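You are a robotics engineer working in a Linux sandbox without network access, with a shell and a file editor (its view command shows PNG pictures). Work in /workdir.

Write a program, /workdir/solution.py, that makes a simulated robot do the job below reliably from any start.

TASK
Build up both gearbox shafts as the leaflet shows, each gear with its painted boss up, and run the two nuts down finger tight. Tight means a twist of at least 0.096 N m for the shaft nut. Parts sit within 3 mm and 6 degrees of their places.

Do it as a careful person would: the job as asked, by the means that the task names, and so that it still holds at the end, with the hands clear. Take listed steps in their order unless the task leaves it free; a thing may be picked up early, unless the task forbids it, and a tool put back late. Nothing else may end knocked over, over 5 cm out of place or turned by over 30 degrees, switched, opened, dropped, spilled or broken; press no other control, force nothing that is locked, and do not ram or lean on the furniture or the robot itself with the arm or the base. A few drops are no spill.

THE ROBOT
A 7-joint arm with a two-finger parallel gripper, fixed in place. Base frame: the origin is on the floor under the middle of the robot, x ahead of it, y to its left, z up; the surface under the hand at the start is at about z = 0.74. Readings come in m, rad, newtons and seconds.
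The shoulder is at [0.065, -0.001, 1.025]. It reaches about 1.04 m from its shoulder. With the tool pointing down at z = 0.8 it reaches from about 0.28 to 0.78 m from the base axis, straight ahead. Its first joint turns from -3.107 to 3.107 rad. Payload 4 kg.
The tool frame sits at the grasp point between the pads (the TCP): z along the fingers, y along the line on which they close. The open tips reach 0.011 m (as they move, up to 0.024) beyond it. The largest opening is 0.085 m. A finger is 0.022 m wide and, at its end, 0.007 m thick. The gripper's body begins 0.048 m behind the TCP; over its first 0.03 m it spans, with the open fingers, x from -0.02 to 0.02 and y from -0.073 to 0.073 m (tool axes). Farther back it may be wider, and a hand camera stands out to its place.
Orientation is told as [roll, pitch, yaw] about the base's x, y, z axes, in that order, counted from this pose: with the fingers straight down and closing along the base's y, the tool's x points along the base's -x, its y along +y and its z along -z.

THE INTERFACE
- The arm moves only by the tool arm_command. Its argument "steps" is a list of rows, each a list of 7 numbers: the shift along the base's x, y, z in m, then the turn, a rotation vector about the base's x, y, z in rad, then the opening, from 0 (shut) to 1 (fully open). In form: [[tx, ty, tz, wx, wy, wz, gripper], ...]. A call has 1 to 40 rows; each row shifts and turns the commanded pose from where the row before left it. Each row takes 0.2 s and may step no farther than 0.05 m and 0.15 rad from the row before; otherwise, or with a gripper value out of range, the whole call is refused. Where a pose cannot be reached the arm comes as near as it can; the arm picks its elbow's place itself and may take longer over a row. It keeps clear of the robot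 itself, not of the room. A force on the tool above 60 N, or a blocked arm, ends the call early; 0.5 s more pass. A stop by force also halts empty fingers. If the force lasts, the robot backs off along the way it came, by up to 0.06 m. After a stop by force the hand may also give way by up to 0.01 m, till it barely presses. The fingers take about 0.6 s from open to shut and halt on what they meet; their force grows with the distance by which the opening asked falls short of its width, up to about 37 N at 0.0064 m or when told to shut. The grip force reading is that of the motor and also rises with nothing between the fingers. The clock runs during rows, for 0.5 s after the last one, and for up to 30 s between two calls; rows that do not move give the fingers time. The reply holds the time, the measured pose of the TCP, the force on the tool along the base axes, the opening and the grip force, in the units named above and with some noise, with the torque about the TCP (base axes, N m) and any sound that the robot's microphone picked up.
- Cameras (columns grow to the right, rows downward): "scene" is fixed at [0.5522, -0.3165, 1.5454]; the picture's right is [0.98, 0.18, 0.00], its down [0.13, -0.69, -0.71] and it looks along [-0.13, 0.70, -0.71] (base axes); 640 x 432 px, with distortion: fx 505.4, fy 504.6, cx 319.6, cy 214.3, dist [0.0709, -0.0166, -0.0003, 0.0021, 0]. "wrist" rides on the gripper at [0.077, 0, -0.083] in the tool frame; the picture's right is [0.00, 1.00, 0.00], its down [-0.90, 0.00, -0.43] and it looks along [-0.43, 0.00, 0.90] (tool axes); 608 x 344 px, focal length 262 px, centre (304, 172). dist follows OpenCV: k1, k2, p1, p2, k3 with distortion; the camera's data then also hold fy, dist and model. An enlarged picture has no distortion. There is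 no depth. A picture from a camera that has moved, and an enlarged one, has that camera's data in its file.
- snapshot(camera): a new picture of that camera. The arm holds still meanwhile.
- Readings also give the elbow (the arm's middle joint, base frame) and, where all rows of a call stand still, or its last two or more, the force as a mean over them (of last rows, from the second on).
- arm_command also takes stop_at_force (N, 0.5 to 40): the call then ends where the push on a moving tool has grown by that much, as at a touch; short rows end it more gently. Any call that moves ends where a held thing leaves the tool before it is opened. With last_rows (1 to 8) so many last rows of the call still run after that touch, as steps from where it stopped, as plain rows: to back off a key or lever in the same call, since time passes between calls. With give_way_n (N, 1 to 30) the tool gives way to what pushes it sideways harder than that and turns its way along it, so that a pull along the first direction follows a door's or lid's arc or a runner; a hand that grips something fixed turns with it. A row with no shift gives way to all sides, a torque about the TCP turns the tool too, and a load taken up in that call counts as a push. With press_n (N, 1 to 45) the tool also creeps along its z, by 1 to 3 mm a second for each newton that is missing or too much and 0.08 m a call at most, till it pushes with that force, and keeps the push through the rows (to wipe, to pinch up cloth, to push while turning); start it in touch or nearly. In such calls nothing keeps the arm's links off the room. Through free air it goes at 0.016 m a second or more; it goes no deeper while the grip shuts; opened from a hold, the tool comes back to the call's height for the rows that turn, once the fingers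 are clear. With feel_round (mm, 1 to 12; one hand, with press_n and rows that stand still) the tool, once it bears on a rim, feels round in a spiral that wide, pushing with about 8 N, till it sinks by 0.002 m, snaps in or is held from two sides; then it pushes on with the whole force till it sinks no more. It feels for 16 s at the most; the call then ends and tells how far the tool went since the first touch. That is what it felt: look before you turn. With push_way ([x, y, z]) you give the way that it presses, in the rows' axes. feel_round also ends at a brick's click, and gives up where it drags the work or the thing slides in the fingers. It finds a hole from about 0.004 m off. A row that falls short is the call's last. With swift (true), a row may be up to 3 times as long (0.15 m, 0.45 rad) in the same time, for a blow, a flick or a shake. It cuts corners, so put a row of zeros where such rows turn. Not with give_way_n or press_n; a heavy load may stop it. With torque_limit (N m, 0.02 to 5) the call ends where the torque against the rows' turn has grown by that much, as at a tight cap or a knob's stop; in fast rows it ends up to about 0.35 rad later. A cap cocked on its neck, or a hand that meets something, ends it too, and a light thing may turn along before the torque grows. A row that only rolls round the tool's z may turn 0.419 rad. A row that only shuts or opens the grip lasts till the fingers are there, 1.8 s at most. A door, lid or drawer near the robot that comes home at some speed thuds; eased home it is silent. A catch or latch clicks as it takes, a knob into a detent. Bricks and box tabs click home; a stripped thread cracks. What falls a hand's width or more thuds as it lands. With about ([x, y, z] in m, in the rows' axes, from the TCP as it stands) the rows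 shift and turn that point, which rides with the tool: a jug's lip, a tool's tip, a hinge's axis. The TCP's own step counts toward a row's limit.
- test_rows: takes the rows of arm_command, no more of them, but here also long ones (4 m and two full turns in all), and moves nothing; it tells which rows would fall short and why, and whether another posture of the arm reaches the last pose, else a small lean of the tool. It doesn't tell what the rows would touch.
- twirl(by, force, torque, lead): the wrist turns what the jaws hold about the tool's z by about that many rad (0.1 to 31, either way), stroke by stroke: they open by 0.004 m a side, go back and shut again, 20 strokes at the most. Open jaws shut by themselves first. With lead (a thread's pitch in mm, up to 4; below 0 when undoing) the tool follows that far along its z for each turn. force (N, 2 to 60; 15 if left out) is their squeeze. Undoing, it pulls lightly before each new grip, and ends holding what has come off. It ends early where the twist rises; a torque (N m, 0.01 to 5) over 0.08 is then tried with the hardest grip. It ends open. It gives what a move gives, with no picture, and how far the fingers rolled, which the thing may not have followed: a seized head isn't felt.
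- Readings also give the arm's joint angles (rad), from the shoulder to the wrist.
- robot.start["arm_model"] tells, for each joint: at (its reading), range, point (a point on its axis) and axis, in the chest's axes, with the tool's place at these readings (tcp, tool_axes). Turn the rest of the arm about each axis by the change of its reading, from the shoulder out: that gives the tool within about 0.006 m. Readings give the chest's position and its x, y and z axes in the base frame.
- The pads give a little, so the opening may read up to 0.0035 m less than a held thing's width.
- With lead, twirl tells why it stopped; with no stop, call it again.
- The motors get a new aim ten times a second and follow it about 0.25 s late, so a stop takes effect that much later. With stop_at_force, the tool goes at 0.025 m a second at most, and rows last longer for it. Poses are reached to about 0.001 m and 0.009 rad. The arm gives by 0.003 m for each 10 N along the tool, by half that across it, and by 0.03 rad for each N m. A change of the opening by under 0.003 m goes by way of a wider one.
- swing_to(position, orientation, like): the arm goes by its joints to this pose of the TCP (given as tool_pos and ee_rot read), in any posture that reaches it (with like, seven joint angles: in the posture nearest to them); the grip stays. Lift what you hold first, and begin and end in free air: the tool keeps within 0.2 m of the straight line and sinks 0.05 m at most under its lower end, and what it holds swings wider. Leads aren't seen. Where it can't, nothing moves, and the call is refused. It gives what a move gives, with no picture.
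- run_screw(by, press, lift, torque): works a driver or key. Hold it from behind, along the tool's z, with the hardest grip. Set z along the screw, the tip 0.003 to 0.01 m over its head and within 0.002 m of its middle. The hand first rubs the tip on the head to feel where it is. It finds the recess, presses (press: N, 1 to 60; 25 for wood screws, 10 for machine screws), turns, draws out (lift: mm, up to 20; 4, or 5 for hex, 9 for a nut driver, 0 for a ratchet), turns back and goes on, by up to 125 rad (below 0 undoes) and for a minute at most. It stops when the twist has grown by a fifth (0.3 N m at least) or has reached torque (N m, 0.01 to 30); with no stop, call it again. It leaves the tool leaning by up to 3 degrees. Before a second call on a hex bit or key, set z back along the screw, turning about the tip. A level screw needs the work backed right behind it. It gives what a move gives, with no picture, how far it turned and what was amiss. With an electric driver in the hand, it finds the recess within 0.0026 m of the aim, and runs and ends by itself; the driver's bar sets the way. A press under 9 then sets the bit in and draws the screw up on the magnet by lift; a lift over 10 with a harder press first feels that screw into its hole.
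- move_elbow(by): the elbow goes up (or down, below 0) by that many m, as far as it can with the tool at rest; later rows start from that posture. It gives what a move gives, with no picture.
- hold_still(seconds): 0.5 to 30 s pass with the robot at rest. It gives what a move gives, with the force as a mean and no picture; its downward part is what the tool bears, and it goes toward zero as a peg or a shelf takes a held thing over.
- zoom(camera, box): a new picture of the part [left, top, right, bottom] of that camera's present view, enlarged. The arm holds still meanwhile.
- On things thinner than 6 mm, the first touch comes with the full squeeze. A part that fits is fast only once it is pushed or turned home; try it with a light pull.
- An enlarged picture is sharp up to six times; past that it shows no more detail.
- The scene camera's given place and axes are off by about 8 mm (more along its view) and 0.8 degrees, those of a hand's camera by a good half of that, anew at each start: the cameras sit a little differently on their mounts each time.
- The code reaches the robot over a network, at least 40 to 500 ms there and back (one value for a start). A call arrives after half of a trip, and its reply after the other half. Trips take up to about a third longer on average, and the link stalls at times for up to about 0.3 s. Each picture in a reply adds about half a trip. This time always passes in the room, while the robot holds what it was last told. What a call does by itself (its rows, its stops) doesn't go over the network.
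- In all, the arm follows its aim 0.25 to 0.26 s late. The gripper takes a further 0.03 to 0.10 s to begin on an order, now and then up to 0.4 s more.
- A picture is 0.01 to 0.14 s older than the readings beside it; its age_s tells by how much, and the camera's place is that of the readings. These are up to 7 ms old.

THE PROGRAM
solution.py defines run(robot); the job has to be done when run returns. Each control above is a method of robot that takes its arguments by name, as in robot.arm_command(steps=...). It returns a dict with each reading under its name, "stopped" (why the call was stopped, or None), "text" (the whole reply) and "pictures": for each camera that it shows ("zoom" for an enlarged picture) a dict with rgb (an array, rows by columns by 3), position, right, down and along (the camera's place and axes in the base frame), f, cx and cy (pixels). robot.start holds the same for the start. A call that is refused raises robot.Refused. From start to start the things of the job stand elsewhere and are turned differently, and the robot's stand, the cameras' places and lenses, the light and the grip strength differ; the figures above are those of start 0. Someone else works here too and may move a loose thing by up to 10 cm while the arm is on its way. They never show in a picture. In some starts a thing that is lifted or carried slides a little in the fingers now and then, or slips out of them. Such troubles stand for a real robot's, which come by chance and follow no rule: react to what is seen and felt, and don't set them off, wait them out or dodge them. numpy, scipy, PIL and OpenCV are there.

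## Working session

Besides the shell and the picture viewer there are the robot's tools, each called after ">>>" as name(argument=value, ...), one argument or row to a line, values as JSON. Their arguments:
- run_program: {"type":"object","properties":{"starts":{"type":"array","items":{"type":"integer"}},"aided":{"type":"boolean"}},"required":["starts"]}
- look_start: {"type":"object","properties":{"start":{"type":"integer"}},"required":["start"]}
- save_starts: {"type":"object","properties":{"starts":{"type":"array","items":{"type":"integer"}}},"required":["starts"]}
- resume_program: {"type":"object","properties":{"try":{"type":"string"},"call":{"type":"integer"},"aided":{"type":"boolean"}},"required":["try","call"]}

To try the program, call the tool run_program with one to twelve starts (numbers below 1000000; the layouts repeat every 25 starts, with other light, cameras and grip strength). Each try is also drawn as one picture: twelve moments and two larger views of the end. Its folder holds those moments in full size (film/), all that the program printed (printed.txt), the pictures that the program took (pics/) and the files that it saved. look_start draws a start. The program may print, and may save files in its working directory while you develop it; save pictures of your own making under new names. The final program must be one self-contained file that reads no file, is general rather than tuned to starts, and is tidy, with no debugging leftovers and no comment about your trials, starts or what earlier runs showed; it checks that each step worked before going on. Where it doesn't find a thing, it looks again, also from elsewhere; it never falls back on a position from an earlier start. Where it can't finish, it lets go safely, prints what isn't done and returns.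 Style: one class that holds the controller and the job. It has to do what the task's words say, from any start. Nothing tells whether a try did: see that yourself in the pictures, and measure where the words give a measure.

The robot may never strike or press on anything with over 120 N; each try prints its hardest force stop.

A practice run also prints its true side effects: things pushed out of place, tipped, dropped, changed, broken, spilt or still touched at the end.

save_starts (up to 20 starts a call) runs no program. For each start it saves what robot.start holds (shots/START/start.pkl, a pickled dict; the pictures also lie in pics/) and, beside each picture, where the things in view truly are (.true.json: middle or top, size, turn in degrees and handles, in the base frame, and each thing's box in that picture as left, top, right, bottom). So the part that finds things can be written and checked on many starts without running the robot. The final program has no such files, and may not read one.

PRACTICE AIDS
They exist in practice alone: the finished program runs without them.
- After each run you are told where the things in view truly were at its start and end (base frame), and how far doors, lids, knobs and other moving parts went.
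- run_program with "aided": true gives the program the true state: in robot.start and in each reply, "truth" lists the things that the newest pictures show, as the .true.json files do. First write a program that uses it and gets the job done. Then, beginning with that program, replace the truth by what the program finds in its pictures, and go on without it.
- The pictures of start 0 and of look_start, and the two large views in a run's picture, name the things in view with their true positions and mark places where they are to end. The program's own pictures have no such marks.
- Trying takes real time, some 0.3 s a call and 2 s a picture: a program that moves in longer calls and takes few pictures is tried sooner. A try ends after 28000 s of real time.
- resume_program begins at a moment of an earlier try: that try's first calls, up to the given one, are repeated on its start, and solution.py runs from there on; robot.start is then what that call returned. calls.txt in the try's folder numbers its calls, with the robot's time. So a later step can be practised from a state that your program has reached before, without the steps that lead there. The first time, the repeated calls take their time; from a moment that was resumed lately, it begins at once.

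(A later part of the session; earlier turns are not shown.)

```bash
cd /workdir && cat src/30_camera* src/50_parts* src/60_room*
```

```text
    # ------------------------------------------------------------------ pictures

    def camera_at(self, pos, rot, mount=None):
        mount = mount or self.mount
        return pos + rot @ mount.pos, rot @ mount.rot

    def look(self, point=None, radius=None):
        """A picture of the hand's camera, enlarged round a point if one is given."""
        tool = (self.pos, self.rot)
        eye, axes = self.camera_at(*tool)
        if point is None:
            picture = self.robot.snapshot(camera="wrist")["pictures"]["wrist"]
        else:
            (width, height), (f, cx, cy) = self.frame_size, self.lens
            x, y, depth = axes.T @ (point - eye)
            rows = int(np.clip(2 * f * radius / depth, height / 6 + 1, height))
            columns = round(rows * width / height)
            left = int(np.clip(cx + f * x / depth - columns / 2, 0, width - columns))
            top = int(np.clip(cy + f * y / depth - rows / 2, 0, height - rows))
            box = [left, top, left + columns, top + rows]
            picture = self.robot.zoom(camera="wrist", box=box)["pictures"]["zoom"]
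        return self.view_of(picture, eye, axes, tool, self.reading["finger_gap"])

    @staticmethod
    def view_of(picture, eye, axes, tool=None, gap=None):
        return Record(rgb=picture["rgb"], smooth=cv2.GaussianBlur(picture["rgb"].astype(np.float32), (0, 0), 0.8),
                      f=picture["f"], centre=np.array([picture["cx"], picture["cy"]]) - 0.5,
                      eye=eye, axes=axes, tool=tool, gap=gap)

    @staticmethod
    def project(view, points):
        local = (points - view.eye) @ view.axes
        return view.centre + view.f * local[..., :2] / np.maximum(local[..., 2:], 1e-3)

    @staticmethod
    def sample(image, pixels):
        flat = np.ascontiguousarray(pixels, np.float32).reshape(-1, pixels.shape[-2], 2)
        values = cv2.remap(image, flat, None, cv2.INTER_LINEAR, borderMode=cv2.BORDER_REPLICATE)
        return values.reshape(pixels.shape[:-1] + image.shape[2:])

    @staticmethod
    def inside(view, pixels, border=2):
        return np.all((pixels > border) & (pixels < np.array(view.rgb.shape[1::-1]) - 1 - border), axis=-1)

    @staticmethod
    def in_sight(eye, points, posts, margin=0.0):
        """Which points show from a place above them, with none of some upright cylinders in the way."""
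        sight, offset = (eye - points)[..., None, :], posts[:, :2] - points[..., None, :2]
        nearest = (offset * sight[..., :2]).sum(-1) / np.maximum((sight[..., :2] ** 2).sum(-1), 1e-9)
        last = (posts[:, 3] - points[..., 2:]) / sight[..., 2]
        share = np.clip(nearest, 0, np.maximum(last, 0))[..., None]
        passes = np.linalg.norm(offset - share * sight[..., :2], axis=-1) > posts[:, 2] + margin
        return ((last < 0.01) | passes).all(-1)

    @staticmethod
    def level_grid(middle, half, cell, z):
        """Points of a level square at height z; columns run along x and rows along y."""
        steps = np.arange(-round(half / cell), round(half / cell) + 1) * cell
        x, y = np.meshgrid(middle[0] + steps, middle[1] + steps)
        return np.dstack([x, y, np.full_like(x, z)])

    def normals(self, view, outline):
        pixels = self.project(view, outline[:, :3])
        along = self.unit(self.project(view, outline[:, :3] + 1e-4 * outline[:, 3:]) - pixels)
        return pixels, along, along[:, ::-1] * [1, -1]

    def edges(self, view, outline, window):
        """The edge next to each point of an outline, within window metres: pixel, normal, found."""
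        pixels, along, normal = self.normals(view, outline)
        reach = max(2.0, window * view.f / np.median((outline[:, :3] - view.eye) @ view.axes[:, 2]))
        steps = np.arange(-reach - 1, reach + 1.01, 0.5)
        line = pixels[:, None] + steps[:, None] * normal[:, None]
        profile = sum(self.sample(view.smooth, line + side * along[:, None]) for side in (-1.5, 0, 1.5)) / 3
        slope, steps = np.linalg.norm(profile[:, 2:] - profile[:, :-2], axis=2), steps[2:-2]
        before, here, after = slope[:, :-2], slope[:, 1:-1], slope[:, 2:]
        merit = np.sqrt(here) * (here >= after) * (here > before) * np.exp(-(steps / reach) ** 2)
        best = (np.arange(len(outline)), merit.argmax(axis=1))
        curve = np.minimum(before[best] - 2 * here[best] + after[best], -1e-6)
        offset = steps[best[1]] + 0.25 * (before[best] - after[best]) / curve
        found = (merit[best] > 0) & (here[best] > 2.5) & self.inside(view, pixels, reach + 2)
        return pixels + offset[:, None] * normal, normal, found

    @staticmethod
    def edge_field(image, blur, floor=3.0):
        """Direction of the edges at twice their angle, of length near one wherever an edge is clear."""
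        image = cv2.GaussianBlur(image, (0, 0), 0.7)
        dx, dy = cv2.Sobel(image, cv2.CV_32F, 1, 0) / 8, cv2.Sobel(image, cv2.CV_32F, 0, 1) / 8
        parts = np.dstack([(dx * dx - dy * dy).sum(2), (2 * dx * dy).sum(2), (dx * dx + dy * dy).sum(2)])
        return cv2.GaussianBlur(parts[..., :2] / (parts[..., 2:] + floor ** 2), (0, 0), blur)

    def agreement(self, view, field, outline, shifts):
        """How well an outline lies along the picture's edges, for each shift of it in space."""
        normal = self.normals(view, outline)[2]
        doubled = np.column_stack([normal[:, 0] ** 2 - normal[:, 1] ** 2, 2 * normal[:, 0] * normal[:, 1]])
        pixels = self.project(view, outline[None, :, :3] + shifts[:, None])
        return ((self.sample(field, pixels) * doubled).sum(2) * self.inside(view, pixels)).mean(1)

    # ------------------------------------------------------------------ seeing the parts
    # A part's pose is the middle of its top and its axes; the z axis points out of that top.

    def ring_colours(self, view, pos, rot, radii, count=180):
        """The picture's colours on circles round a part's axis: radius by angle by colour."""
        ring = self.circle(1.0, 0.0, count)[:, :3] @ rot.T
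        return self.sample(view.smooth, self.project(view, pos + np.asarray(radii)[:, None, None] * ring))

    def hue_of(self, colours):
        """Hue in degrees, chroma and brightness of the median of some colours."""
        colour = np.median(colours.reshape(-1, 3), axis=0) / self.white / 255
        hue, saturation, value = cv2.cvtColor(colour[None, None].astype(np.float32), cv2.COLOR_RGB2HSV)[0, 0]
        return self.wrap(hue - 140, 360) + 140, saturation * value, value

    def rim_peaks(self, view, rims, middle, half):
        """Points level with middle round which the picture has edges on the given circles."""
        cell = max(0.0005, np.linalg.norm(middle - view.eye) / view.f)
        grid = self.level_grid(middle, half, cell, middle[2])
        pixels = self.project(view, grid)
        field = self.edge_field(self.sample(view.smooth, pixels), 0.5) * self.inside(view, pixels)[..., None]
        x, y, _ = np.moveaxis(self.level_grid((0, 0), max(rims) + 0.003, cell, 0), 2, 0)
        bands = [np.exp(-((np.hypot(x, y) - rim) / max(0.0006, 0.7 * cell)) ** 2) for rim in rims]
        pattern = sum(band / band.sum() for band in bands) / len(rims) * np.exp(2j * np.arctan2(y, x))
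        score = cv2.filter2D(field[..., 0], -1, pattern.real) + cv2.filter2D(field[..., 1], -1, pattern.imag)
        width = 2 * round(0.01 / cell) + 1
        peaks = np.argwhere((score > 0.55) & (score == cv2.dilate(score, np.ones((width, width), np.uint8))))
        return [(score[row, column], grid[row, column]) for row, column in peaks]

    def outline_of(self, view, kind, pos, rot):
        """The edges of a part that the camera can see, in the part's own axes."""
        eye = rot.T @ (view.eye - pos)
        rims = [self.circle(rim, -kind.chamfer, 60) for rim in kind.rims]
        if kind is NUT:
            rims[-1] = self.polygon(self.circle(kind.radius, 0, 6)[:, :3] @ self.turn(UP * np.pi / 6), 0.001)
        if kind.splined:
            rims.insert(0, self.polygon(np.array([self.turn(UP * n * np.pi / 3) @ [x, y, 0]
                                                  for n in range(6) for x, y in GROOVE]), 0.001))
        bore, wall = (rim - np.eye(6)[2] * (kind.height - 2 * kind.chamfer) for rim in (rims[0], rims[-1]))
        mouth = bore[:, :2] + (eye[:2] - bore[:, :2]) * kind.height / (eye[2] + kind.height)
        through = np.linalg.norm(mouth, axis=1) < np.linalg.norm(bore[:, :2], axis=1).min() - 0.0005
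        facing = (self.unit(wall[:, :2]) * self.unit(eye - wall[:, :3])[:, :2]).sum(1) > 0.3
        outline = np.vstack([*rims, bore[through], wall[facing & (kind.teeth == 0)]])
        return outline[self.in_sight(view.eye, outline[:, :3] @ rot.T + pos, self.shaft_posts())]

    def best_pose(self, view, kind, pos, rots, shifts, blur):
        """Of some turns and shifts of a part, those that put it best on the picture's edges: score, pos, rot."""
        field = self.edge_field(view.smooth, blur * view.f / np.linalg.norm(pos - view.eye))
        scores = np.array([self.agreement(view, field, self.placed(self.outline_of(view, kind, pos, rot), pos, rot),
                                          shifts) for rot in rots])
        turn, shift = np.unravel_index(scores.argmax(), scores.shape)
        return scores.max(), pos + shifts[shift], rots[turn]

    def fit_part(self, view, kind, pos, rot, windows, play):
        """Fits a part's pose to the edges near it; play is how far its height and its tilt may give."""
        keyed = kind.splined or kind is NUT
        if keyed:
            rots = rot @ self.turn(np.outer(np.radians(np.arange(-30, 30, 2)), UP))
            rot = self.best_pose(view, kind, pos, rots, np.zeros((1, 3)), 0.0002)[2]
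        outline, scale = self.outline_of(view, kind, pos, rot), np.linalg.norm(pos - view.eye) / view.f
        spread, x = np.array([0.02, 0.02, play[0], play[1], play[1], 0.5]), np.zeros(6)

        def pose(x):
            return pos + rot @ x[:3], rot @ self.turn([x[3], x[4], 0]) @ self.turn(UP * x[5] * keyed)

        def misses(x):
            return ((self.project(view, self.placed(outline, *pose(x))[:, :3]) - pixels) * normal).sum(1) * scale

        for window in windows:
            pixels, normal, found = self.edges(view, self.placed(outline, *pose(x)), window)
            sigma = max(window / 3, 0.4 * scale)
            x = least_squares(lambda x: np.r_[misses(x) * found / sigma, np.repeat(x / spread, 10)], x,
                              loss="cauchy", x_scale=spread).x
        return *pose(x), np.mean(found & (np.abs(misses(x)) < max(0.0004, scale)))

    def has_colour(self, view, kind, pos, rot):
        hue, chroma, _ = self.hue_of(self.ring_colours(view, pos, rot, np.linspace(*kind.face, 3)))
        return chroma < 0.08 if kind.hue is None else chroma > 0.055 and kind.hue[0] < hue < kind.hue[1]

    def looks_like(self, view, kind, pos, rot):
        """Whether the colour, the shade and the teeth of what lies at a pose are those of this kind of part."""
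        if not self.has_colour(view, kind, pos, rot):
            return False
        if kind.hue is None:
            face, around = (self.hue_of(self.ring_colours(view, pos, rot, radii))[2]
                            for radii in (np.linspace(*kind.face, 3), kind.radius + np.array([0.008, 0.012])))
            return face < 0.9 * around
        gear = kind if kind.teeth else KINDS["yellow gear"]
        shade = self.ring_colours(view, pos - rot[:, 2] * (gear.height - gear.shoulder), rot,
                                  (gear.radius - 0.0022,), 256)[0].mean(1)
        toothed = np.linalg.norm(np.fft.rfft(shade)[gear.teeth - 3:gear.teeth + 4]) / 256 > 0.04 * shade.mean()
        return toothed == bool(kind.teeth) or kind is NUT

    def spot_parts(self, view, middle, half, kinds=None):
        """The parts that lie the right way up on the table in a picture."""
        found = []
        for kind in kinds or KINDS.values():
            level = np.array([*middle[:2], self.table + kind.height - kind.chamfer])
            for score, pos in self.rim_peaks(view, kind.rims, level, half):
                pos = pos + UP * kind.chamfer
                rim = self.circle(max(kind.radius, 0.028), 0, 12)[:, :3] + pos
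                if self.inside(view, self.project(view, rim)).all() and self.on_table(view, pos) \
                        and self.looks_like(view, kind, pos, np.eye(3)):
                    pos, rot, fit = self.fit_part(view, kind, pos, np.eye(3), (0.001, 0.0006), (1e-5, 1e-4))
                    found.append(Record(kind=kind, pos=pos, rot=rot, score=score, fit=fit))
        parts = []
        for part in sorted(found, key=lambda part: -part.score - 20 * part.kind.radius):
            if part.score + part.fit > (1.15 if part.kind.teeth else 1.3) \
                    and all(np.linalg.norm(part.pos - other.pos) > other.kind.radius + 0.008 for other in parts):
                parts.append(part)
        return parts

    def on_table(self, view, pos):
        """Whether the camera's line to a point passes the leaflet and ends beside the plate."""
        sight = pos + np.linspace(0, 1, 40)[:, None] * (view.eye - pos)
        beside = (np.abs((pos - self.plate.pos) @ self.plate.rot)[:2] > PLATE_HALF).any()
        return beside and self.to_leaflet(sight).min() > 0

    def to_leaflet(self, points):
        """Distances to the wedge that the card and its foot take up."""
        x, y, z = np.moveaxis((points - self.leaflet.pos) @ self.leaflet.rot, -1, 0)
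        top = self.leaflet_points([(1, 1)])[0]
        front = (z - LEAFLET_FOOT) * np.sin(LEAFLET_LEAN) - y * np.cos(LEAFLET_LEAN)
        return np.max([np.abs(x) - top[0], y - top[1] - 0.03, z - top[2], front, -y - 0.003], axis=0)

    # ------------------------------------------------------------------ keeping clear

    @staticmethod
    def fingertip(gap):
        """How far the pads reach beyond the TCP; they swing on links as they close."""
        return np.sqrt(0.0572 ** 2 - (gap / 2 - 0.0049) ** 2) - 0.0325

    def hand_shape(self, gap):
        """Points on the skin of the hand, in the tool's axes."""
        gap = round(gap, 3)
        if gap not in self.shapes:
            pad, tip, points = gap / 2, self.fingertip(gap), []
            for low, high, spacing in (((-0.011, pad, tip - 0.02), (0.011, pad + 0.0075, tip), 0.004),
                                       ((-0.014, pad, tip - 0.038), (0.014, pad + 0.018, tip - 0.018), 0.007),
                                       ((-0.02, pad + 0.002, -0.048), (0.02, pad + 0.031, tip - 0.036), 0.008),
                                       ((-0.02, 0, -0.078), (0.02, 0.073, -0.048), 0.007),
                                       ((0.06, 0, -0.115), (0.10, 0.018, -0.07), 0.01),
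                                       ((-0.065, 0, -0.125), (-0.035, 0.018, -0.08), 0.01),
                                       ((0.03, 0, -0.165), (0.078, 0.048, -0.13), 0.016)):
                box = np.stack(np.meshgrid(*[np.linspace(a, b, round((b - a) / spacing) + 1)
                                             for a, b in zip(low, high)]), axis=-1).reshape(-1, 3)
                box = box[(np.isclose(box, low) | np.isclose(box, high)).any(1)]
                points += [box, box * [1, -1, 1]]
            rings = [(0.04 if z > -0.11 else 0.048, z) for z in np.arange(-0.078, -0.33, -0.015)] + [(0.03, -0.078)]
            points += [self.circle(radius, z, 24)[:, :3] for radius, z in rings]
            self.shapes[gap] = np.vstack(points)
        return self.shapes[gap]

    def posts(self, without=None):
        """What stands on the table, as upright cylinders: x, y, radius, top."""
        rows = [(*self.on_plate(x, y, 0)[:2], 0.009, self.table + 0.022)
                for x in (-0.115, 0.115) for y in (-0.028, 0.028)]
        for shaft, top in SHAFT_TOP.items():
            rows += [(*self.on_shaft(shaft, 0)[:2], radius, self.table + height)
                     for radius, height in ((0.023, COLLAR_TOP), (0.010, top - 0.030), (0.0075, top))]
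        for part in self.loose + sum(self.stacks.values(), []):
            kind = part.kind
            if part is not without:
                rows.append((*part.pos[:2], kind.grip if kind.teeth else kind.radius, part.pos[2]))
                rows.append((*part.pos[:2], kind.radius, part.pos[2] - kind.height + kind.shoulder))
        return np.array(rows)

    def lowest(self, rot, gap, front=1.0):
        """The height over the TCP of the hand's lowest point, leaving out what lies beyond front."""
        points = self.hand_shape(gap)
        return (points[points[:, 2] < front] @ rot[2]).min()

    def clearance(self, pos, rot, gap, posts, load=None):
        """The least distance of the hand, and of points that it carries, to what stands on the table."""
        points = self.hand_shape(gap) if load is None else np.vstack([self.hand_shape(gap), load])
        points = points @ rot.T + pos
        least = min(self.to_leaflet(points).min() - 0.012, pos[2] + self.lowest(rot, gap, -0.03) - self.table, 0.05)
        points = points[points[:, 2] < posts[:, 3].max() + 0.05]
        if len(points):
            posts = posts[np.linalg.norm(posts[:, :2] - pos[:2], axis=1) < 0.3]
            beside = np.linalg.norm(points[:, None, :2] - posts[:, :2], axis=2) - posts[:, 2]
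            plate = np.abs((points - self.plate.pos) @ self.plate.rot) - [*PLATE_HALF, PLATE_TOP]
            least = min(least, np.maximum(beside, points[:, 2:] - posts[:, 3]).min(initial=1), plate.max(1).min())
        return least

    def hull_of(self, kind):
        """Points round a part, in its own axes."""
        rings = [(share * kind.radius, -kind.height) for share in (0.3, 0.65, 1)] + [(kind.grip, 0)]
        rings += [(kind.radius, kind.shoulder - kind.height)]
        return np.vstack([self.circle(radius, z, 20)[:, :3] for radius, z in rings])

    def load(self):
        return self.hull_of(self.held.kind) @ self.held.rot.T + self.held.pos if self.held else None

    def raised(self, pos, rot, level):
        """A pose lifted to a level, and drawn in or pushed out as far as the arm needs for that."""
        outward = self.turn(UP * self.bearing_of(pos))[:, 0]
        places = (pos + UP * max(0.0, level - pos[2]) + outward * shift
                  for shift in sorted(np.arange(-0.2, 0.1, 0.01), key=abs))
        return next((place for place in places if self.in_reach(place, rot)), pos), rot

    def travel(self, pos, rot):
        """Goes to a pose by the lowest way that keeps the hand and its load clear of everything."""
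        joints = self.reading["joint angles"]
        if joints[5] < -0.1 or abs(joints[6] - self.spin_of(self.pos, self.rot)) > 1.3:
            self.debug('STRAIGHTEN', joints)
            self.back_off()
            self.swing_over(self.bearing_of(self.pos))
        posts, load, start, end = self.posts(), self.load(), (self.pos, self.rot), (pos, rot)
        gap = self.reading["finger_gap"]
        wanted = min(0.015, *(self.clearance(*pose, gap, posts, load) - 0.001 for pose in (start, end)))
        for level in self.table + np.arange(0.0, 0.42, 0.04):
            stops = [start] + [self.raised(*pose, level) for pose in (start, end) if pose[0][2] < level - 0.005] + [end]
            way = (pose for a, b in zip(stops, stops[1:]) for pose in self.between(a, b, np.linspace(0, 1, 3 + int(
                np.linalg.norm(b[0] - a[0]) / 0.015 + abs(self.spin_of(*b) - self.spin_of(*a)) / 0.15))))
            if all(self.clearance(*pose, gap, posts, load) > wanted for pose in way):
                break
        else:
            raise Setback("there is no free way for the hand")
        for stop in stops[1:]:
            stopped = self.move(*stop)
            if stopped:
                raise Setback(f"a move ended early: {stopped}")

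    def go_and_look(self, point, distance, radius, spin=0.0, off_axis=0.3):
        """Takes a picture of a point from a place that is in reach and clear, with the hand as upright as may be."""
        posts = self.posts()
        for more, lean in product(np.arange(0, 0.2, 0.03), np.arange(0, 1.0, 0.05)):
            rot = self.hand(point, spin, lean)
            pos = self.aim_camera(point, rot, distance + more, off_axis)
            if self.comfortable(pos, rot) and self.clearance(pos, rot, self.gap, posts, self.load()) > 0.015:
                self.travel(pos, rot)
                return self.look(point, radius)
        raise Setback("there is no place to look from")
```

```bash
cd /workdir && cat src/70_pick* 
```

```text
    # ------------------------------------------------------------------ fetching a part

    def still_loose(self, kind):
        built = sum(part.kind is kind for stack in self.stacks.values() for part in stack)
        return sum(name == kind.name for name, _ in STEPS) - built

    def missing(self, kind):
        return self.still_loose(kind) > sum(part.kind is kind for part in self.loose)

    def forget(self, part):
        self.loose = [other for other in self.loose if other is not part]

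    def note_parts(self, view, middle, half):
        """Brings the list of loose parts up to date with a picture; returns those that it shows."""
        seen = self.spot_parts(view, middle, half, [kind for kind in KINDS.values() if self.still_loose(kind)])
        older = [old for old in self.loose
                 if all(np.linalg.norm(old.pos - new.pos) > 0.8 * new.kind.radius for new in seen)]
        for kind in KINDS.values():
            fresh = [part for part in seen if part.kind is kind]
            same = [part for part in older if part.kind is kind]
            if fresh and same and len(fresh) + len(same) > self.still_loose(kind):
                moved = min(same, key=lambda old: min(np.linalg.norm(old.pos - new.pos) for new in fresh))
                older = [part for part in older if part is not moved]
        self.loose = older + seen
        return seen

    def survey(self, wanted, spin=0.0):
        """Looks over the table, patch by patch, until all the wanted kinds of part have shown."""
        for x, y in ((-0.33, 0.1), (-0.33, -0.11), (0, -0.14), (0, 0.12), (0.33, 0.14), (0.33, -0.1)):
            if not any(self.missing(kind) for kind in wanted):
                return
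            middle = self.on_plate(x, y, 0.01)
            view = self.go_and_look(middle, 0.40, 0.16, spin)
            self.note_parts(view, middle, 0.33)
            if len(wanted) == 1 and self.missing(*wanted):
                self.rescue(*wanted, self.odd_spot(view, *wanted, middle, 0.33), spin)

    def grip_pose(self, part, yaw, lean):
        """The tool's pose with the pads round a part, leaning about the line on which they close."""
        kind = part.kind
        rot = self.turn(UP * yaw) @ self.turn([0, lean, 0]) @ FINGERS_DOWN
        low_side = -np.sign(rot[2, 0])
        across = 0.007 * min(1.0, abs(lean) / 0.35)
        height = max(kind.shoulder, kind.height - 0.012) + 0.002 + (0.011 - across) * abs(np.sin(lean))
        return part.pos + UP * (height - kind.height) - rot @ [low_side * across, 0, self.fingertip(2 * kind.grip)], rot

    def plan_grip(self, part):
        """The most upright grip on a part that is in reach and has room: yaw, lean and the opening before it."""
        posts, width, best = self.posts(without=part), 2 * part.kind.grip, (-np.inf, None)
        yaws = np.arange(24) * np.pi / 12
        if part.kind is NUT:
            yaws = self.turn_vector(part.rot)[2] + np.pi / 2 + np.arange(6) * np.pi / 3
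        for lean in sorted(np.arange(-8, 9) * 0.1, key=abs):
            if best[0] > 0.01 - 0.02 * abs(lean):
                break
            for yaw in yaws:
                pos, rot = self.grip_pose(part, yaw, lean)
                if self.in_reach(pos, rot) and self.in_reach(pos + UP * 0.05, rot):
                    for gap in (width + 0.014, width + 0.008):
                        room = self.clearance(pos, rot, gap, posts)
                        merit = min(room, 0.01) - 0.02 * abs(lean) - 0.0005 * abs(self.spin_of(pos, rot)) \
                            - 0.3 * (width + 0.014 - gap)
                        if room > 0.002 and merit > best[0] and self.comfortable(pos, rot):
                            best = (merit, (yaw, lean, gap))
        if best[1] is None:
            raise Setback(f"the {part.kind.name} cannot be reached")
        return best[1]

    def locate(self, kind, near):
        """Looks down on a part of this kind, the one nearest to a point, wherever it lies by now."""
        self.examined = []
        for spin in (0.0, 0.0, 0.0, 1.5, -1.5):
            if not any(part.kind is kind for part in self.loose):
                self.survey([kind], spin)
            known = [part for part in self.loose if part.kind is kind]
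            if known:
                part = min(known, key=lambda part: np.linalg.norm(part.pos - near))
                view = self.go_and_look(part.pos, 0.31, 0.13, spin)
                self.forget(part)
                seen = [new for new in self.note_parts(view, part.pos, 0.22) if new.kind is kind]
                if self.missing(kind) and self.rescue(kind, self.odd_spot(view, kind, part.pos, 0.22), spin):
                    near = self.pos
                elif seen:
                    return min(seen, key=lambda new: np.linalg.norm(new.pos - part.pos))
        raise Setback(f"the {kind.name} was not found")

    def reach_round(self, part):
        """Brings the open fingers round a part, after a last look at it from close by."""
        kind = part.kind
        yaw, lean, self.gap = self.plan_grip(part)
        pos, rot = self.grip_pose(part, yaw, lean)
        self.travel(pos + UP * 0.05, rot)
        view = self.look(part.pos, kind.radius + 0.022)
        shifts = self.level_grid((0, 0), 0.004, 0.0004, 0).reshape(-1, 3)
        score, at, axes = self.best_pose(view, kind, part.pos, [part.rot], shifts, 0.0003)
        at, axes, fit = self.fit_part(view, kind, at, axes, (0.001, 0.0006), (1e-5, 1e-4))
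        self.debug('close', kind.name, round(score, 2), round(fit, 2), ((at - part.pos) * 1000).round(1), np.round([yaw, lean, self.gap], 3))
        if score + fit < 1.1:
            raise Setback(f"the {kind.name} is no longer where it was")
        part.pos, part.rot = at, axes
        if kind is NUT:
            yaw += self.wrap(self.turn_vector(part.rot)[2] + np.pi / 2 - yaw, np.pi / 3)
        pos, rot = self.grip_pose(part, yaw, lean)
        if self.settle(pos + UP * 0.022, rot) or self.move(pos, rot, stop_at_force=4):
            raise Setback(f"the fingers did not get round the {kind.name}")

    def grasp(self, part):
        kind = part.kind
        self.reach_round(part)
        self.set_gap(2 * kind.grip - 0.010)
        if abs(self.reading["finger_gap"] + 0.001 - 2 * kind.grip) > 0.003:
            raise Setback(f"the fingers did not close on the {kind.name}")
        self.forget(part)
        self.held = Record(kind=kind, pos=self.rot.T @ (part.pos - self.pos) * [1, 0, 1], rot=self.rot.T @ part.rot)

    def fetch(self, kind, near):
        """Picks up a loose part. One that has twice escaped the fingers may not lie as it seems from above.
        A nut has to sit square in the hand, so a far one is first set down nearer."""
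        part = self.locate(kind, near)
        self.fumbles += 1
        if self.fumbles > 2:
            self.fumbles = 0
            self.forget(part)
            self.rescue(kind, part.pos)
            part = self.locate(kind, self.pos)
        self.grasp(part)
        self.fumbles = 0
        self.move(self.pos + UP * 0.05)
        if kind is NUT and abs(self.held.rot[2, 2]) < np.cos(0.08):
            self.put_down()
            self.grasp(self.locate(kind, self.pos))
            self.move(self.pos + UP * 0.05)

    def measure_held(self):
        """Sees how the part sits between the pads, as it may have slid."""
        kind, pos, rot = self.held.kind, self.pos + self.rot @ self.held.pos, self.rot @ self.held.rot
        view = self.look(pos, kind.grip + 0.01)
        shifts = self.level_grid((0, 0), 0.008, 0.0005, 0).reshape(-1, 3)[:, [0, 2, 1]] @ self.rot.T
        rots = self.turn(np.outer(np.arange(-0.3, 0.31, 0.05), self.rot[:, 1])) @ rot
        _, pos, rot = self.best_pose(view, kind, pos, rots, shifts, 0.0003)
        pos, rot, fit = self.fit_part(view, kind, pos, rot, (0.001, 0.0006, 0.0004), (0.02, 0.3))
        self.debug('held', kind.name, round(_, 2), round(fit, 2), ((self.rot.T @ (pos - self.pos) - self.held.pos) * 1000).round(1), np.degrees(self.turn_vector(self.rot.T @ rot @ self.held.rot.T)).round(1))
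        if fit < 0.7:
            raise Setback(f"the {kind.name} does not sit well in the fingers")
        self.held.pos, self.held.rot = self.rot.T @ (pos - self.pos), self.rot.T @ rot

    def underside(self):
        """The middle of the held part's lower face."""
        return self.pos + self.rot @ (self.held.pos - self.held.rot[:, 2] * self.held.kind.height)

    def holding_at(self, point, yaw):
        """The tool's pose that holds the part upright with the middle of its underside at a point."""
        rot = self.turn(UP * yaw) @ self.held.rot.T
        return point + UP * self.held.kind.height - rot @ self.held.pos, rot

    def shift_by(self, way, force):
        """Moves straight up or down, giving way to the sides; returns how far it ends above its goal."""
        goal, count = self.pos[2] + way, int(abs(way) / 0.004) + 1
        self.command([np.eye(6)[2] * way / count] * count, stop_at_force=force, give_way_n=2)
        self.debug('shift', round(way, 4), round(self.pos[2] - goal, 4), ((self.underside() - self.plate.pos) @ self.plate.rot * 1000).round(1), self.reading['wrist_force'], bool(self.reading['stopped']))
        return self.pos[2] - goal

    def shift_to(self, height, force):
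        return self.shift_by(self.table + height - self.underside()[2], force)

    def release(self):
        self.held = None
        self.set_gap(min(FULL_GAP, self.reading["finger_gap"] + 0.011))

    def bare_spots(self, kind):
        """Places on the table with room for a part, where an upright hand reaches it; the nearest first."""
        posts, room = self.posts(), kind.radius + 0.025
        spots = [self.on_plate(x, y, 0) for x in np.arange(-0.34, 0.35, 0.02) for y in np.arange(-0.14, 0.15, 0.02)
                 if max(abs(x) - PLATE_HALF[0], abs(y) - PLATE_HALF[1]) > room]
        return sorted((spot for spot in spots if self.in_reach(spot + UP * 0.12, self.hand(spot, 0.0))
                       and (np.linalg.norm(posts[:, :2] - spot[:2], axis=1) - posts[:, 2]).min() > room),
                      key=lambda spot: np.linalg.norm(spot - self.pos))

    def resting_poses(self):
        """Poses of the tool that rest the held part on the table: level, else about to fall level, else on its rim."""
        kind, axis, load, posts = self.held.kind, self.held.rot[:, 2], self.load(), self.posts()
        slant, gap = np.arctan2(axis[0], -axis[2]), min(FULL_GAP, self.reading["finger_gap"] + 0.011)
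        for tilt in (0.0, 0.15, 0.3, 0.45, 0.6, 0.75, np.pi / 2):
            leaning = self.turn([0, slant - np.copysign(tilt, slant), 0]) @ FINGERS_DOWN
            height = -(load @ leaning[2]).min()
            if height + self.lowest(leaning, self.reading["finger_gap"]) < 0.0005:
                continue
            for spot in self.bare_spots(kind):
                rots = self.turn(np.outer(np.arange(12) * np.pi / 6, UP)) @ leaning
                for rot in sorted(rots, key=lambda rot: abs(self.spin_of(spot, rot))):
                    pos = spot + UP * height - rot @ load.mean(0) * [1, 1, 0]
                    if self.in_reach(pos, rot) and self.clearance(pos, rot, gap, posts) > 0.003 \
                            and self.comfortable(pos, rot) and self.comfortable(pos + UP * 0.06, rot):
                        yield spot, pos, rot
                        break

    def put_down(self):
        """Sets the held part on a bare spot of the table."""
        kind = self.held.kind
        for _, (spot, pos, rot) in zip(range(3), self.resting_poses()):
            self.debug('put down', ((spot - self.plate.pos) @ self.plate.rot).round(2), 'lean', np.arccos(-rot[2, 2]).round(2), 'tilt', np.arccos((rot @ self.held.rot)[2, 2]).round(2))
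            self.travel(pos + UP * 0.05, rot)
            self.settle(pos + UP * 0.015, rot)
            arrived = self.move(pos, rot, stop_at_force=4) is None or self.pos[2] < pos[2] + 0.008
            if arrived:
                self.release()
                self.loose.append(Record(kind=kind, pos=spot + UP * kind.height, rot=np.eye(3)))
            self.move(pos + UP * 0.06)
            if arrived:
                return
        raise Setback(f"there is no room to set the {kind.name} down")
```

```bash
cd /workdir && cat src/75_stray* src/80_fit* src/85_job* src/99*
```

```text
    # ------------------------------------------------------------------ a part that has tumbled

    @staticmethod
    def table_top(wood):
        """What lies well inside the hull of the larger patches of a mask."""
        _, labels, sizes, _ = cv2.connectedComponentsWithStats(
            cv2.morphologyEx(np.uint8(wood), cv2.MORPH_OPEN, np.ones((9, 9))))
        patches = np.uint8((labels > 0) & (sizes[labels, cv2.CC_STAT_AREA] > 0.02 * wood.sum()))
        if patches.any():
            cv2.fillConvexPoly(patches, cv2.convexHull(cv2.findNonZero(patches)), 1)
        return cv2.erode(patches, np.ones((5, 5))) > 0

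    def odd_spot(self, view, kind, middle, half):
        """Where on the table a picture shows something of a part's size that is not accounted for, if anywhere."""
        cell, (pos, rot) = 0.0015, view.tool
        grid = self.level_grid(middle, half, cell, self.table)
        pixels, sight = self.project(view, grid), (view.eye - grid) / (view.eye[2] - self.table)
        fingers = self.project(view, pos + rot @ [0.013, 0, self.fingertip(view.gap)])[1]
        seen = self.inside(view, pixels) & (pixels[..., 1] < fingers)
        red, green, blue = np.moveaxis(np.log(self.sample(view.smooth, pixels) / self.white + 4), 2, 0)
        tint, warm = np.dstack([(red - blue) / 0.17, (red - green) / 0.085, red / 0.9]), seen & (red > blue + 0.1)
        if not warm.any():
            return None
        wood = seen & (np.abs(tint - np.median(tint[warm], axis=0)).max(2) < 1)
        x, y, _ = np.moveaxis((grid + sight * PLATE_TOP - self.plate.pos) @ self.plate.rot, 2, 0)
        paint = (blue > red + 0.25) & (green > red + 0.1) & (blue < green + 0.7)
        letters = (np.abs(x) < PLATE_HALF[0]) & (y > LETTERING[0]) & (y < LETTERING[1]) & (blue > np.median(blue[warm]))
        odd = self.table_top(wood) & ~(wood | paint | letters) & (np.abs(x) < WORK_HALF[0]) & (np.abs(y) < WORK_HALF[1])
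        rays = grid[odd][:, None] + np.arange(0, 0.28, 0.005)[:, None] * sight[odd][:, None]
        odd[odd] = self.in_sight(view.eye, grid[odd], self.posts(), 0.003) & (self.to_leaflet(rays).min(1) > 0.005)
        out = np.linalg.norm(self.level_grid((0, 0), kind.radius + 0.008, cell, 0), axis=2) - kind.radius
        area = cv2.filter2D(np.float32(cv2.medianBlur(np.uint8(odd), 3)), -1, np.clip((0.008 - out) / 0.012, 0, 1))
        for point in self.examined:
            area[np.linalg.norm((grid + 0.018 * sight - point)[..., :2], axis=2) < 0.035] = 0
        peak = np.unravel_index(area.argmax(), area.shape)
        self.debug('odd', kind.name, round(area[peak] * cell ** 2 / (2 * kind.radius * kind.height), 2), ((grid[peak] - self.plate.pos) @ self.plate.rot).round(3))
        return grid[peak] + 0.018 * sight[peak] if area[peak] * cell ** 2 > kind.radius * kind.height else None

    def solid_outline(self, kind, eye):
        """The edges of a part that show from any point, both in the part's own axes. Teeth are taken as a drum
        with edges along it on its side, and with edges along its radii on its faces."""
        step = kind.shoulder - kind.height
        drums = [(kind.grip, step, 0.0), (kind.radius - 0.002, -kind.height, step)][:2 if kind.teeth else 1]
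        below = (0.0085, 0.0105) if kind.splined else (0.0105, 0.0115) if kind.teeth else kind.rims[:-1]
        edges = [self.circle(rim, z, 16) for z, rims in ((0, kind.rims[:-1]), (-kind.height, below)) for rim in rims]
        for radius, low, high in drums:
            if kind is NUT:
                sides = self.circle(kind.radius, 0, 6)[:, :3] @ self.turn(UP * np.pi / 6)
                edges += [self.polygon(sides + UP * z, 0.004) for z in (low, high)]
            elif radius > kind.grip:
                sides = self.circle(kind.radius, 0, 16)[:, :3]
                ring = self.circle(radius, np.clip(eye[2], low, high), 32)[:, :3]
                edges += [np.hstack([ring, self.unit(ring * [1, 1, 0])]),
                          self.circle(kind.radius + 0.0005, ring[0, 2], 16)]
            else:
                grazing = np.arccos(min(1.0, radius / np.hypot(*eye[:2])))
                sides = self.turn(np.outer([-grazing, grazing], UP)) @ self.unit(eye * [1, 1, 0]) * radius
                edges += [self.circle(radius, z, 32) for z in (low, high)]
            edges += [np.hstack([sides + UP * z, np.tile(UP, (len(sides), 1))])
                      for z in np.arange(low + 0.002, high, 0.004)]
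        outline = np.vstack(edges)
        rays = outline[:, None, :3] + self.unit(eye - outline[:, :3])[:, None] * np.geomspace(0.002, 0.05, 10)[:, None]
        out, z = np.linalg.norm(rays[..., :2], axis=2), rays[..., 2]
        hidden = sum((out < radius - 0.0002) & (z > low + 0.0002) & (z < high - 0.0002) for radius, low, high in drums)
        return outline[~hidden.any(1)]

    def solid_scores(self, views, fields, kind, middle, rot, shifts):
        """How well a part lies along the edges of several pictures, for each shift of it."""
        pos, posts, total, count = middle + rot[:, 2] * kind.height / 2, self.shaft_posts(), np.zeros(len(shifts)), 60
        for view, field in zip(views, fields):
            outline = self.placed(self.solid_outline(kind, rot.T @ (view.eye - pos)), pos, rot)
            outline = outline[self.in_sight(view.eye, outline[:, :3], posts)]
            if len(outline):
                total += self.agreement(view, field, outline, shifts) * len(outline)
                count += len(outline)
        return total / count

    def any_pose(self, views, kind, point):
        """The pose of a part near a point, whichever way up, that best explains some pictures; None if none does."""
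        hull = self.hull_of(kind) + UP * kind.height / 2
        angles = [(2.4 * n, np.arccos(z), spin) for n, z in enumerate(np.linspace(1, -1, 150))
                  for spin in ((0, 0.35, 0.7) if kind is NUT else (0,)) if kind.teeth or z > 0]
        poses = [(0, np.array([*point[:2], self.table + 0.012 - (hull @ rot[2]).min()]), rot)
                 for rot in Rotation.from_euler("ZYZ", angles).as_matrix()]
        for blur, steps, swing, keep in ((0.002, 4, 0, 16), (0.0012, 2, 0.12, 6),
                                         (0.0008, 2, 0.07, 3), (0.0005, 2, 0.035, 1)):
            fields = [self.edge_field(view.smooth, 0.7 * blur * view.f / np.linalg.norm(point - view.eye))
                      for view in views]
            shifts = 1.5 * blur * np.array(list(product(range(-steps, steps + 1), repeat=3)))
            swings = swing * np.array(list(product((-1, 0, 1), repeat=3))) * [1, 1, kind is NUT]
            turns = self.turn(np.unique(swings, axis=0))
            for n, (_, middle, rot) in enumerate(poses):
                scores = np.array([self.solid_scores(views, fields, kind, middle, axes, shifts)
                                   for axes in rot @ turns])
                turn, shift = np.unravel_index(scores.argmax(), scores.shape)
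                poses[n] = (scores.max(), middle + shifts[shift], rot @ turns[turn])
            poses = sorted(poses, key=lambda pose: -pose[0])[:keep]
        score, middle, rot = poses[0]
        self.debug('pose', kind.name, round(score, 2), middle.round(4), ((middle - self.plate.pos) @ self.plate.rot).round(3), 'tilt', np.degrees(np.arccos(rot[2, 2])).round())
        if score > (0.21 if kind.teeth else 0.33):
            return Record(kind=kind, pos=middle + rot[:, 2] * kind.height / 2, rot=rot)
        return None

    def stray_grips(self, part):
        """Grips across a part's widest band, with their merit: much of the band on the pads, little turning left."""
        kind, axis, band = part.kind, part.rot[:, 2], part.kind.shoulder or part.kind.height
        hub, tip = part.pos - axis * (kind.height - band / 2), self.fingertip(2 * kind.radius)
        line = np.linspace(-band / 2, band / 2, 15)[:, None] * axis
        level = self.turn(UP * np.arctan2(axis[1], axis[0]))[:, 1]
        for closing in self.turn(np.outer(np.arange(24) * np.pi / 12, axis)) @ level:
            down = self.unit(closing * closing[2] - UP) if abs(closing[2]) < 0.55 else None
            for lean in np.arange(-1.0, 1.05, 0.1) if down is not None else ():
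                rot = np.column_stack([np.cross(closing, down), closing, down]) @ self.turn([0, lean, 0])
                facing = -rot[:, 2] @ axis
                slant = np.arccos(np.clip(facing if kind.teeth else abs(facing), -1, 1))
                floor = self.table + 0.002 - self.lowest(rot, 2 * kind.radius)
                for across, depth in product((0, -0.007, 0.007), (0.007, 0.004, 0.001, -0.002)):
                    pos = hub - rot @ [across, 0, tip - depth]
                    x, _, z = ((hub + line - pos) @ rot).T
                    touch = band * np.mean((np.abs(x) < 0.010) & (z < tip - 0.001))
                    if touch > 0.003 and pos[2] > floor:
                        merit = min(touch, 0.01) / 0.02 - max(slant, 0.5) + 10 * depth
                        yield merit - 0.1 * (abs(lean) + abs(closing[2])), pos, rot, -down

    def stray_grip(self, part):
        """The best of those grips that is in reach and has room, if need be by grazing what is near:
        the pose, the side from which to come and the opening."""
        posts, grips = self.posts(), sorted(self.stray_grips(part), key=lambda grip: -grip[0])
        for room, slack in ((0.002, 0.012), (0.001, 0.007), (-0.0005, 0.007), (-0.002, 0.006)):
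            gap = min(FULL_GAP, 2 * part.kind.radius + slack)
            for _, pos, rot, back in grips:
                way = pos + np.outer((0, 0.01, 0.035, 0.06), back)
                if all(self.in_reach(at, rot) and self.clearance(at, rot, gap, posts) > room for at in way) \
                        and all(self.comfortable(at, rot) for at in way):
                    self.debug('grip', room, round(_, 2), 'lean', np.arccos(-rot[2, 2]).round(2), 'slant', np.arccos(-rot[:, 2] @ part.rot[:, 2]).round(2))
                    return pos, rot, back, gap
        raise Setback(f"the {part.kind.name} lies where it cannot be gripped")

    def right(self, part):
        """Picks a part up as it lies and sets it down on the bare table, the right way up or on the way there."""
        kind = part.kind
        pos, rot, back, self.gap = self.stray_grip(part)
        self.travel(pos + back * (0.03 + kind.radius), rot)
        if self.move(pos, rot, stop_at_force=4) and self.pos[2] > pos[2] + 0.004:
            raise Setback(f"the fingers did not get round the {kind.name}")
        top, axes = part.pos, part.rot
        if not kind.teeth and self.rot[:, 2] @ axes[:, 2] > 0:
            top, axes = top - axes[:, 2] * kind.height, axes @ FINGERS_DOWN
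        self.set_gap(2 * (kind.radius if kind.teeth else kind.grip) - 0.011)
        self.held = Record(kind=kind, pos=self.rot.T @ (top - self.pos), rot=self.rot.T @ axes)
        self.check_grip()
        self.draw_out()
        self.put_down()

    def draw_out(self):
        """Lifts the held part the way that leaves most room, as it may lie under the rim of a gear."""
        posts, load, gap = self.posts(), self.load(), self.reading["finger_gap"]
        ways = self.unit(np.array([(x, y, 1.0) for x, y in product((0, -1, 1, -3, 3), repeat=2)]))
        way = max(ways, key=lambda way: sum(min(0.003, self.clearance(self.pos + way * far, self.rot, gap, posts, load))
                                            for far in np.arange(0.005, 0.05, 0.005)))
        self.command([np.r_[way * 0.004, 0, 0, 0]] * 12, stop_at_force=10, give_way_n=2)

    def rescue(self, kind, point, spin=0.0):
        """Looks at a point from three sides and, if a part of this kind lies there, rights it."""
        if point is None:
            return False
        self.gap = FULL_GAP
        part = self.any_pose([self.go_and_look(point, 0.21, kind.radius + 0.025, self.wrap(spin + side), 0.55)
                              for side in (2.1, 0.0, -2.1)], kind, point)
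        if part:
            self.right(part)
        else:
            self.examined.append(point)
        return bool(part)

    # ------------------------------------------------------------------ putting a part on its shaft

    def seat_of(self, shaft):
        return COLLAR_TOP + sum(part.kind.height for part in self.stacks[shaft])

    def above_seat(self, part, shaft):
        return part.pos[2] - part.kind.height - self.table - self.seat_of(shaft)

    def lowest_hold(self, shaft, yaw):
        """How far down a shaft the hand can take the part before the shaft's end would meet the palm."""
        posts, seat = self.posts(), self.seat_of(shaft)
        for height in np.arange(seat, SHAFT_TOP[shaft], 0.002):
            pos, rot = self.holding_at(self.on_shaft(shaft, height), yaw)
            if self.in_reach(pos, rot) and self.clearance(pos, rot, self.gap + 0.016, posts) > 0.0015:
                return height + 0.003 * (height > seat)
        return np.inf

    def effort_at(self, shaft, yaw):
        """How ill it suits the arm to take the held part down a shaft at this turn, in metres of height."""
        over = self.holding_at(self.on_shaft(shaft, SHAFT_TOP[shaft] + 0.02), yaw)
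        height = self.lowest_hold(shaft, yaw) if self.in_reach(*over) else np.inf
        if height > SHAFT_TOP[shaft]:
            return np.inf
        under = self.holding_at(self.on_shaft(shaft, height), yaw)
        awkward = not (self.comfortable(*over) and self.comfortable(*under))
        return height + 0.001 * abs(self.spin_of(*over)) + 0.02 * awkward

    def thread_on(self, shaft, yaw, deepest):
        """Lines the held part up over a shaft and lowers it. On the shaft's end it feels round for the way down;
        where it catches for good, it is lifted and lined up anew."""
        top = SHAFT_TOP[shaft]
        for last in (False, False, True):
            self.travel(*self.holding_at(self.on_shaft(shaft, top + 0.02), yaw))
            self.measure_held()
            if self.settle(*self.holding_at(self.on_shaft(shaft, top + 0.003), yaw)):
                break
            goal = np.clip(self.lowest_hold(shaft, yaw), deepest, top - 0.006)
            short = self.shift_to(goal, 10)
            if self.underside()[2] > self.table + top - 0.002:
                self.command([np.zeros(6)] * 3, press_n=6, feel_round=3, push_way=[0.0, 0.0, -1.0])
                short = self.shift_to(goal, 10)
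            if short < 0.003 or last and self.underside()[2] < self.table + top - 0.01:
                return
            self.shift_to(top + 0.015, 20)
        raise Setback(f"the {self.held.kind.name} does not go onto its shaft")

    def slide_on(self, shaft):
        """Takes the held part down its shaft, a splined one with its grooves on the splines, and lets it go."""
        kind = self.held.kind
        yaws = self.turn_vector(self.plate.rot)[2] + np.arange(0, 2 * np.pi, np.pi / (3 if kind.splined else 6))
        effort, yaw = min((self.effort_at(shaft, yaw), yaw) for yaw in yaws)
        if effort == np.inf:
            raise Setback(f"the hand cannot bring the {kind.name} to its shaft")
        self.thread_on(shaft, yaw, self.seat_of(shaft))
        self.release()

    def about_part(self):
        return [float(v) for v in self.underside() - self.pos]

    def ease_down(self, part, shaft):
        """Frees a part that hangs on the way down its shaft, by turning it to and fro under a light push."""
        self.grasp(part)
        yaw = self.turn_vector(self.rot @ self.held.rot)[2]
        start = self.underside()[2]
        for step in (0.03, -0.03, -0.03, 0.03):
            if start - self.underside()[2] < 0.004:
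                self.command([np.eye(6)[5] * step] * 10, press_n=3, torque_limit=0.2, about=self.about_part())
        self.shift_to(min(self.lowest_hold(shaft, yaw), self.underside()[2] - self.table), 10)
        self.release()

    def spot_on_shaft(self, kind, shaft):
        """The part of this kind that is on a shaft above those already built, if one is."""
        top, seat = SHAFT_TOP[shaft], self.seat_of(shaft)
        over, seated = self.on_shaft(shaft, top + 0.045), self.on_shaft(shaft, seat + kind.height)
        self.back_off()
        spin = np.clip(self.spin_of(self.pos, self.rot), -2.7, 2.7)
        for spin in (spin, spin - np.copysign(2.0, spin)):
            rot = self.hand(over, spin)
            self.travel(over + 0.035 * rot[:, 0], rot)
            view = self.look((seated + self.on_shaft(shaft, top)) / 2, 0.045)
            turns = np.arange(6) * np.pi / 18 if kind is NUT else [0.0]
            score, pos, rot = self.best_pose(view, kind, seated, self.turn(np.outer(turns, UP)) @ self.plate.rot,
                                             np.outer(np.arange(-0.002, top - seat, 0.0005), UP), 0.0002)
            pos, rot, fit = self.fit_part(view, kind, pos, rot, (0.001, 0.0006), (0.002, 0.02))
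            self.debug('shaft', kind.name, round(score, 2), round(fit, 2), ((pos - seated) * 1000).round(1))
            if score + fit > 1.2 and self.has_colour(view, kind, pos, rot):
                return Record(kind=kind, pos=self.on_shaft(shaft, pos[2] - self.table),
                              rot=self.turn(UP * self.turn_vector(rot)[2]))
        return None

    def start_nut(self, shaft):
        """Sets the held nut on the thread, gives it most of a turn under a light push and lets it go."""
        yaw = self.turn_vector(self.hand(self.on_shaft(shaft, 0), 2.2) @ self.held.rot)[2]
        self.thread_on(shaft, yaw, SHAFT_TOP[shaft] - 0.006)
        self.command([np.eye(6)[5] * -0.15] * 30, press_n=5, torque_limit=0.15, about=self.about_part())
        self.debug('started', ((self.underside() - self.plate.pos) @ self.plate.rot * 1000).round(1), self.reading['wrist_force'], self.reading['stopped'])
        self.shift_by(0.001, 10)
        self.release()

    def twirl_nut(self, nut, by):
        """Turns a nut on its thread by so many radians at the most; returns whether it has come tight."""
        self.reach_round(nut)
        self.take(self.robot.twirl(by=float(by), lead=float(1000 * THREAD_PITCH * np.sign(by)), torque=FINGER_TIGHT))
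        tight = by > 0 and "torque asked for" in (self.reading["stopped"] or "")
        self.debug('twirl', by, self.reading['fingers rolled'], self.reading['stopped'], self.reading['wrist_force'], self.reading['joint angles'])
        self.set_gap(2 * NUT.grip + 0.014)
        self.back_off()
        self.unwind()
        self.debug('unwound', self.reading['joint angles'])
        return tight

    # ------------------------------------------------------------------ the job

    def back_off(self):
        """Rises straight up until the hand and its load are clear of the shafts and of what lies near."""
        if self.leaflet is None:
            return
        posts, gap = self.posts(), self.reading["finger_gap"]
        rise = max(0.0, self.table + 0.07 - self.pos[2])
        for shaft, top in SHAFT_TOP.items():
            if np.linalg.norm((self.on_shaft(shaft, 0) - self.pos)[:2]) < 0.04:
                lowest = self.underside()[2] if self.held else self.pos[2] - self.fingertip(gap)
                rise = max(rise, self.table + top + 0.02 - lowest)
        while rise < 0.1 and self.clearance(self.pos + UP * rise, self.rot, gap, posts, self.load()) < 0.008:
            rise += 0.01
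        if rise > 0.002:
            self.move(self.pos + UP * rise)

    def let_go(self):
        """Leaves the hand empty and in free air."""
        if self.held:
            self.back_off()
            self.put_down()
        else:
            self.set_gap(min(FULL_GAP, max(self.gap, self.reading["finger_gap"] + 0.008)))
            self.back_off()

    def persist(self, step, tries):
        """Repeats a step until it returns something; after a setback it begins again with an empty hand."""
        setbacks = []
        for _ in range(tries):
            try:
                if self.troubled:
                    self.let_go()
                    self.troubled = False
                result = step()
                if result:
                    return result
            except (Setback, self.robot.Refused, ValueError) as setback:
                print(f"Setback: {setback}")
                self.troubled = True
                setbacks.append(str(setback))
                if setbacks[-5:].count(str(setback)) == 5:
                    break
        raise Setback("too many tries")

    def get_bearings(self):
        self.find_plate()
        self.calibrate()
        self.find_leaflet()
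        self.survey(list(KINDS.values()))
        return True

    def assemble(self, kind, shaft):
        """One step of the leaflet. Each round looks where the part is, and does what is left to do from there."""
        brought = tight = False

        def next_round():
            nonlocal brought, tight
            part = self.spot_on_shaft(kind, shaft) if brought else None
            if part is None:
                self.fetch(kind, self.on_shaft(shaft, 0))
                brought, tight = True, False
                (self.start_nut if kind is NUT else self.slide_on)(shaft)
            elif self.above_seat(part, shaft) < SEATED and (tight or kind is not NUT):
                return part
            elif kind is NUT:
                tight = self.twirl_nut(part, -2.0 if tight else 25.0)
            else:
                self.ease_down(part, shaft)
            return None

        part = self.persist(next_round, 14)
        self.stacks[shaft].append(part)
        self.loose = [other for other in self.loose if np.linalg.norm((other.pos - part.pos)[:2]) > 0.04]

    def run(self):
        left = list(STEPS)
        try:
            self.persist(self.get_bearings, 3)
            while left:
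                self.assemble(KINDS[left[0][0]], left[0][1])
                left.pop(0)
            print("Both shafts are built up and both nuts are finger tight.")
        except Setback:
            print("Not done: " + "; ".join(f"{name} on the {shaft} shaft" for name, shaft in left))
        try:
            self.persist(self.withdraw, 3)
        except Setback:
            print("The hand could not be taken clear.")

    def withdraw(self):
        self.move(*self.raised(self.pos, self.rot, self.table + 0.3))
        return True


def run(robot):
    GearboxJob(robot).run()
```

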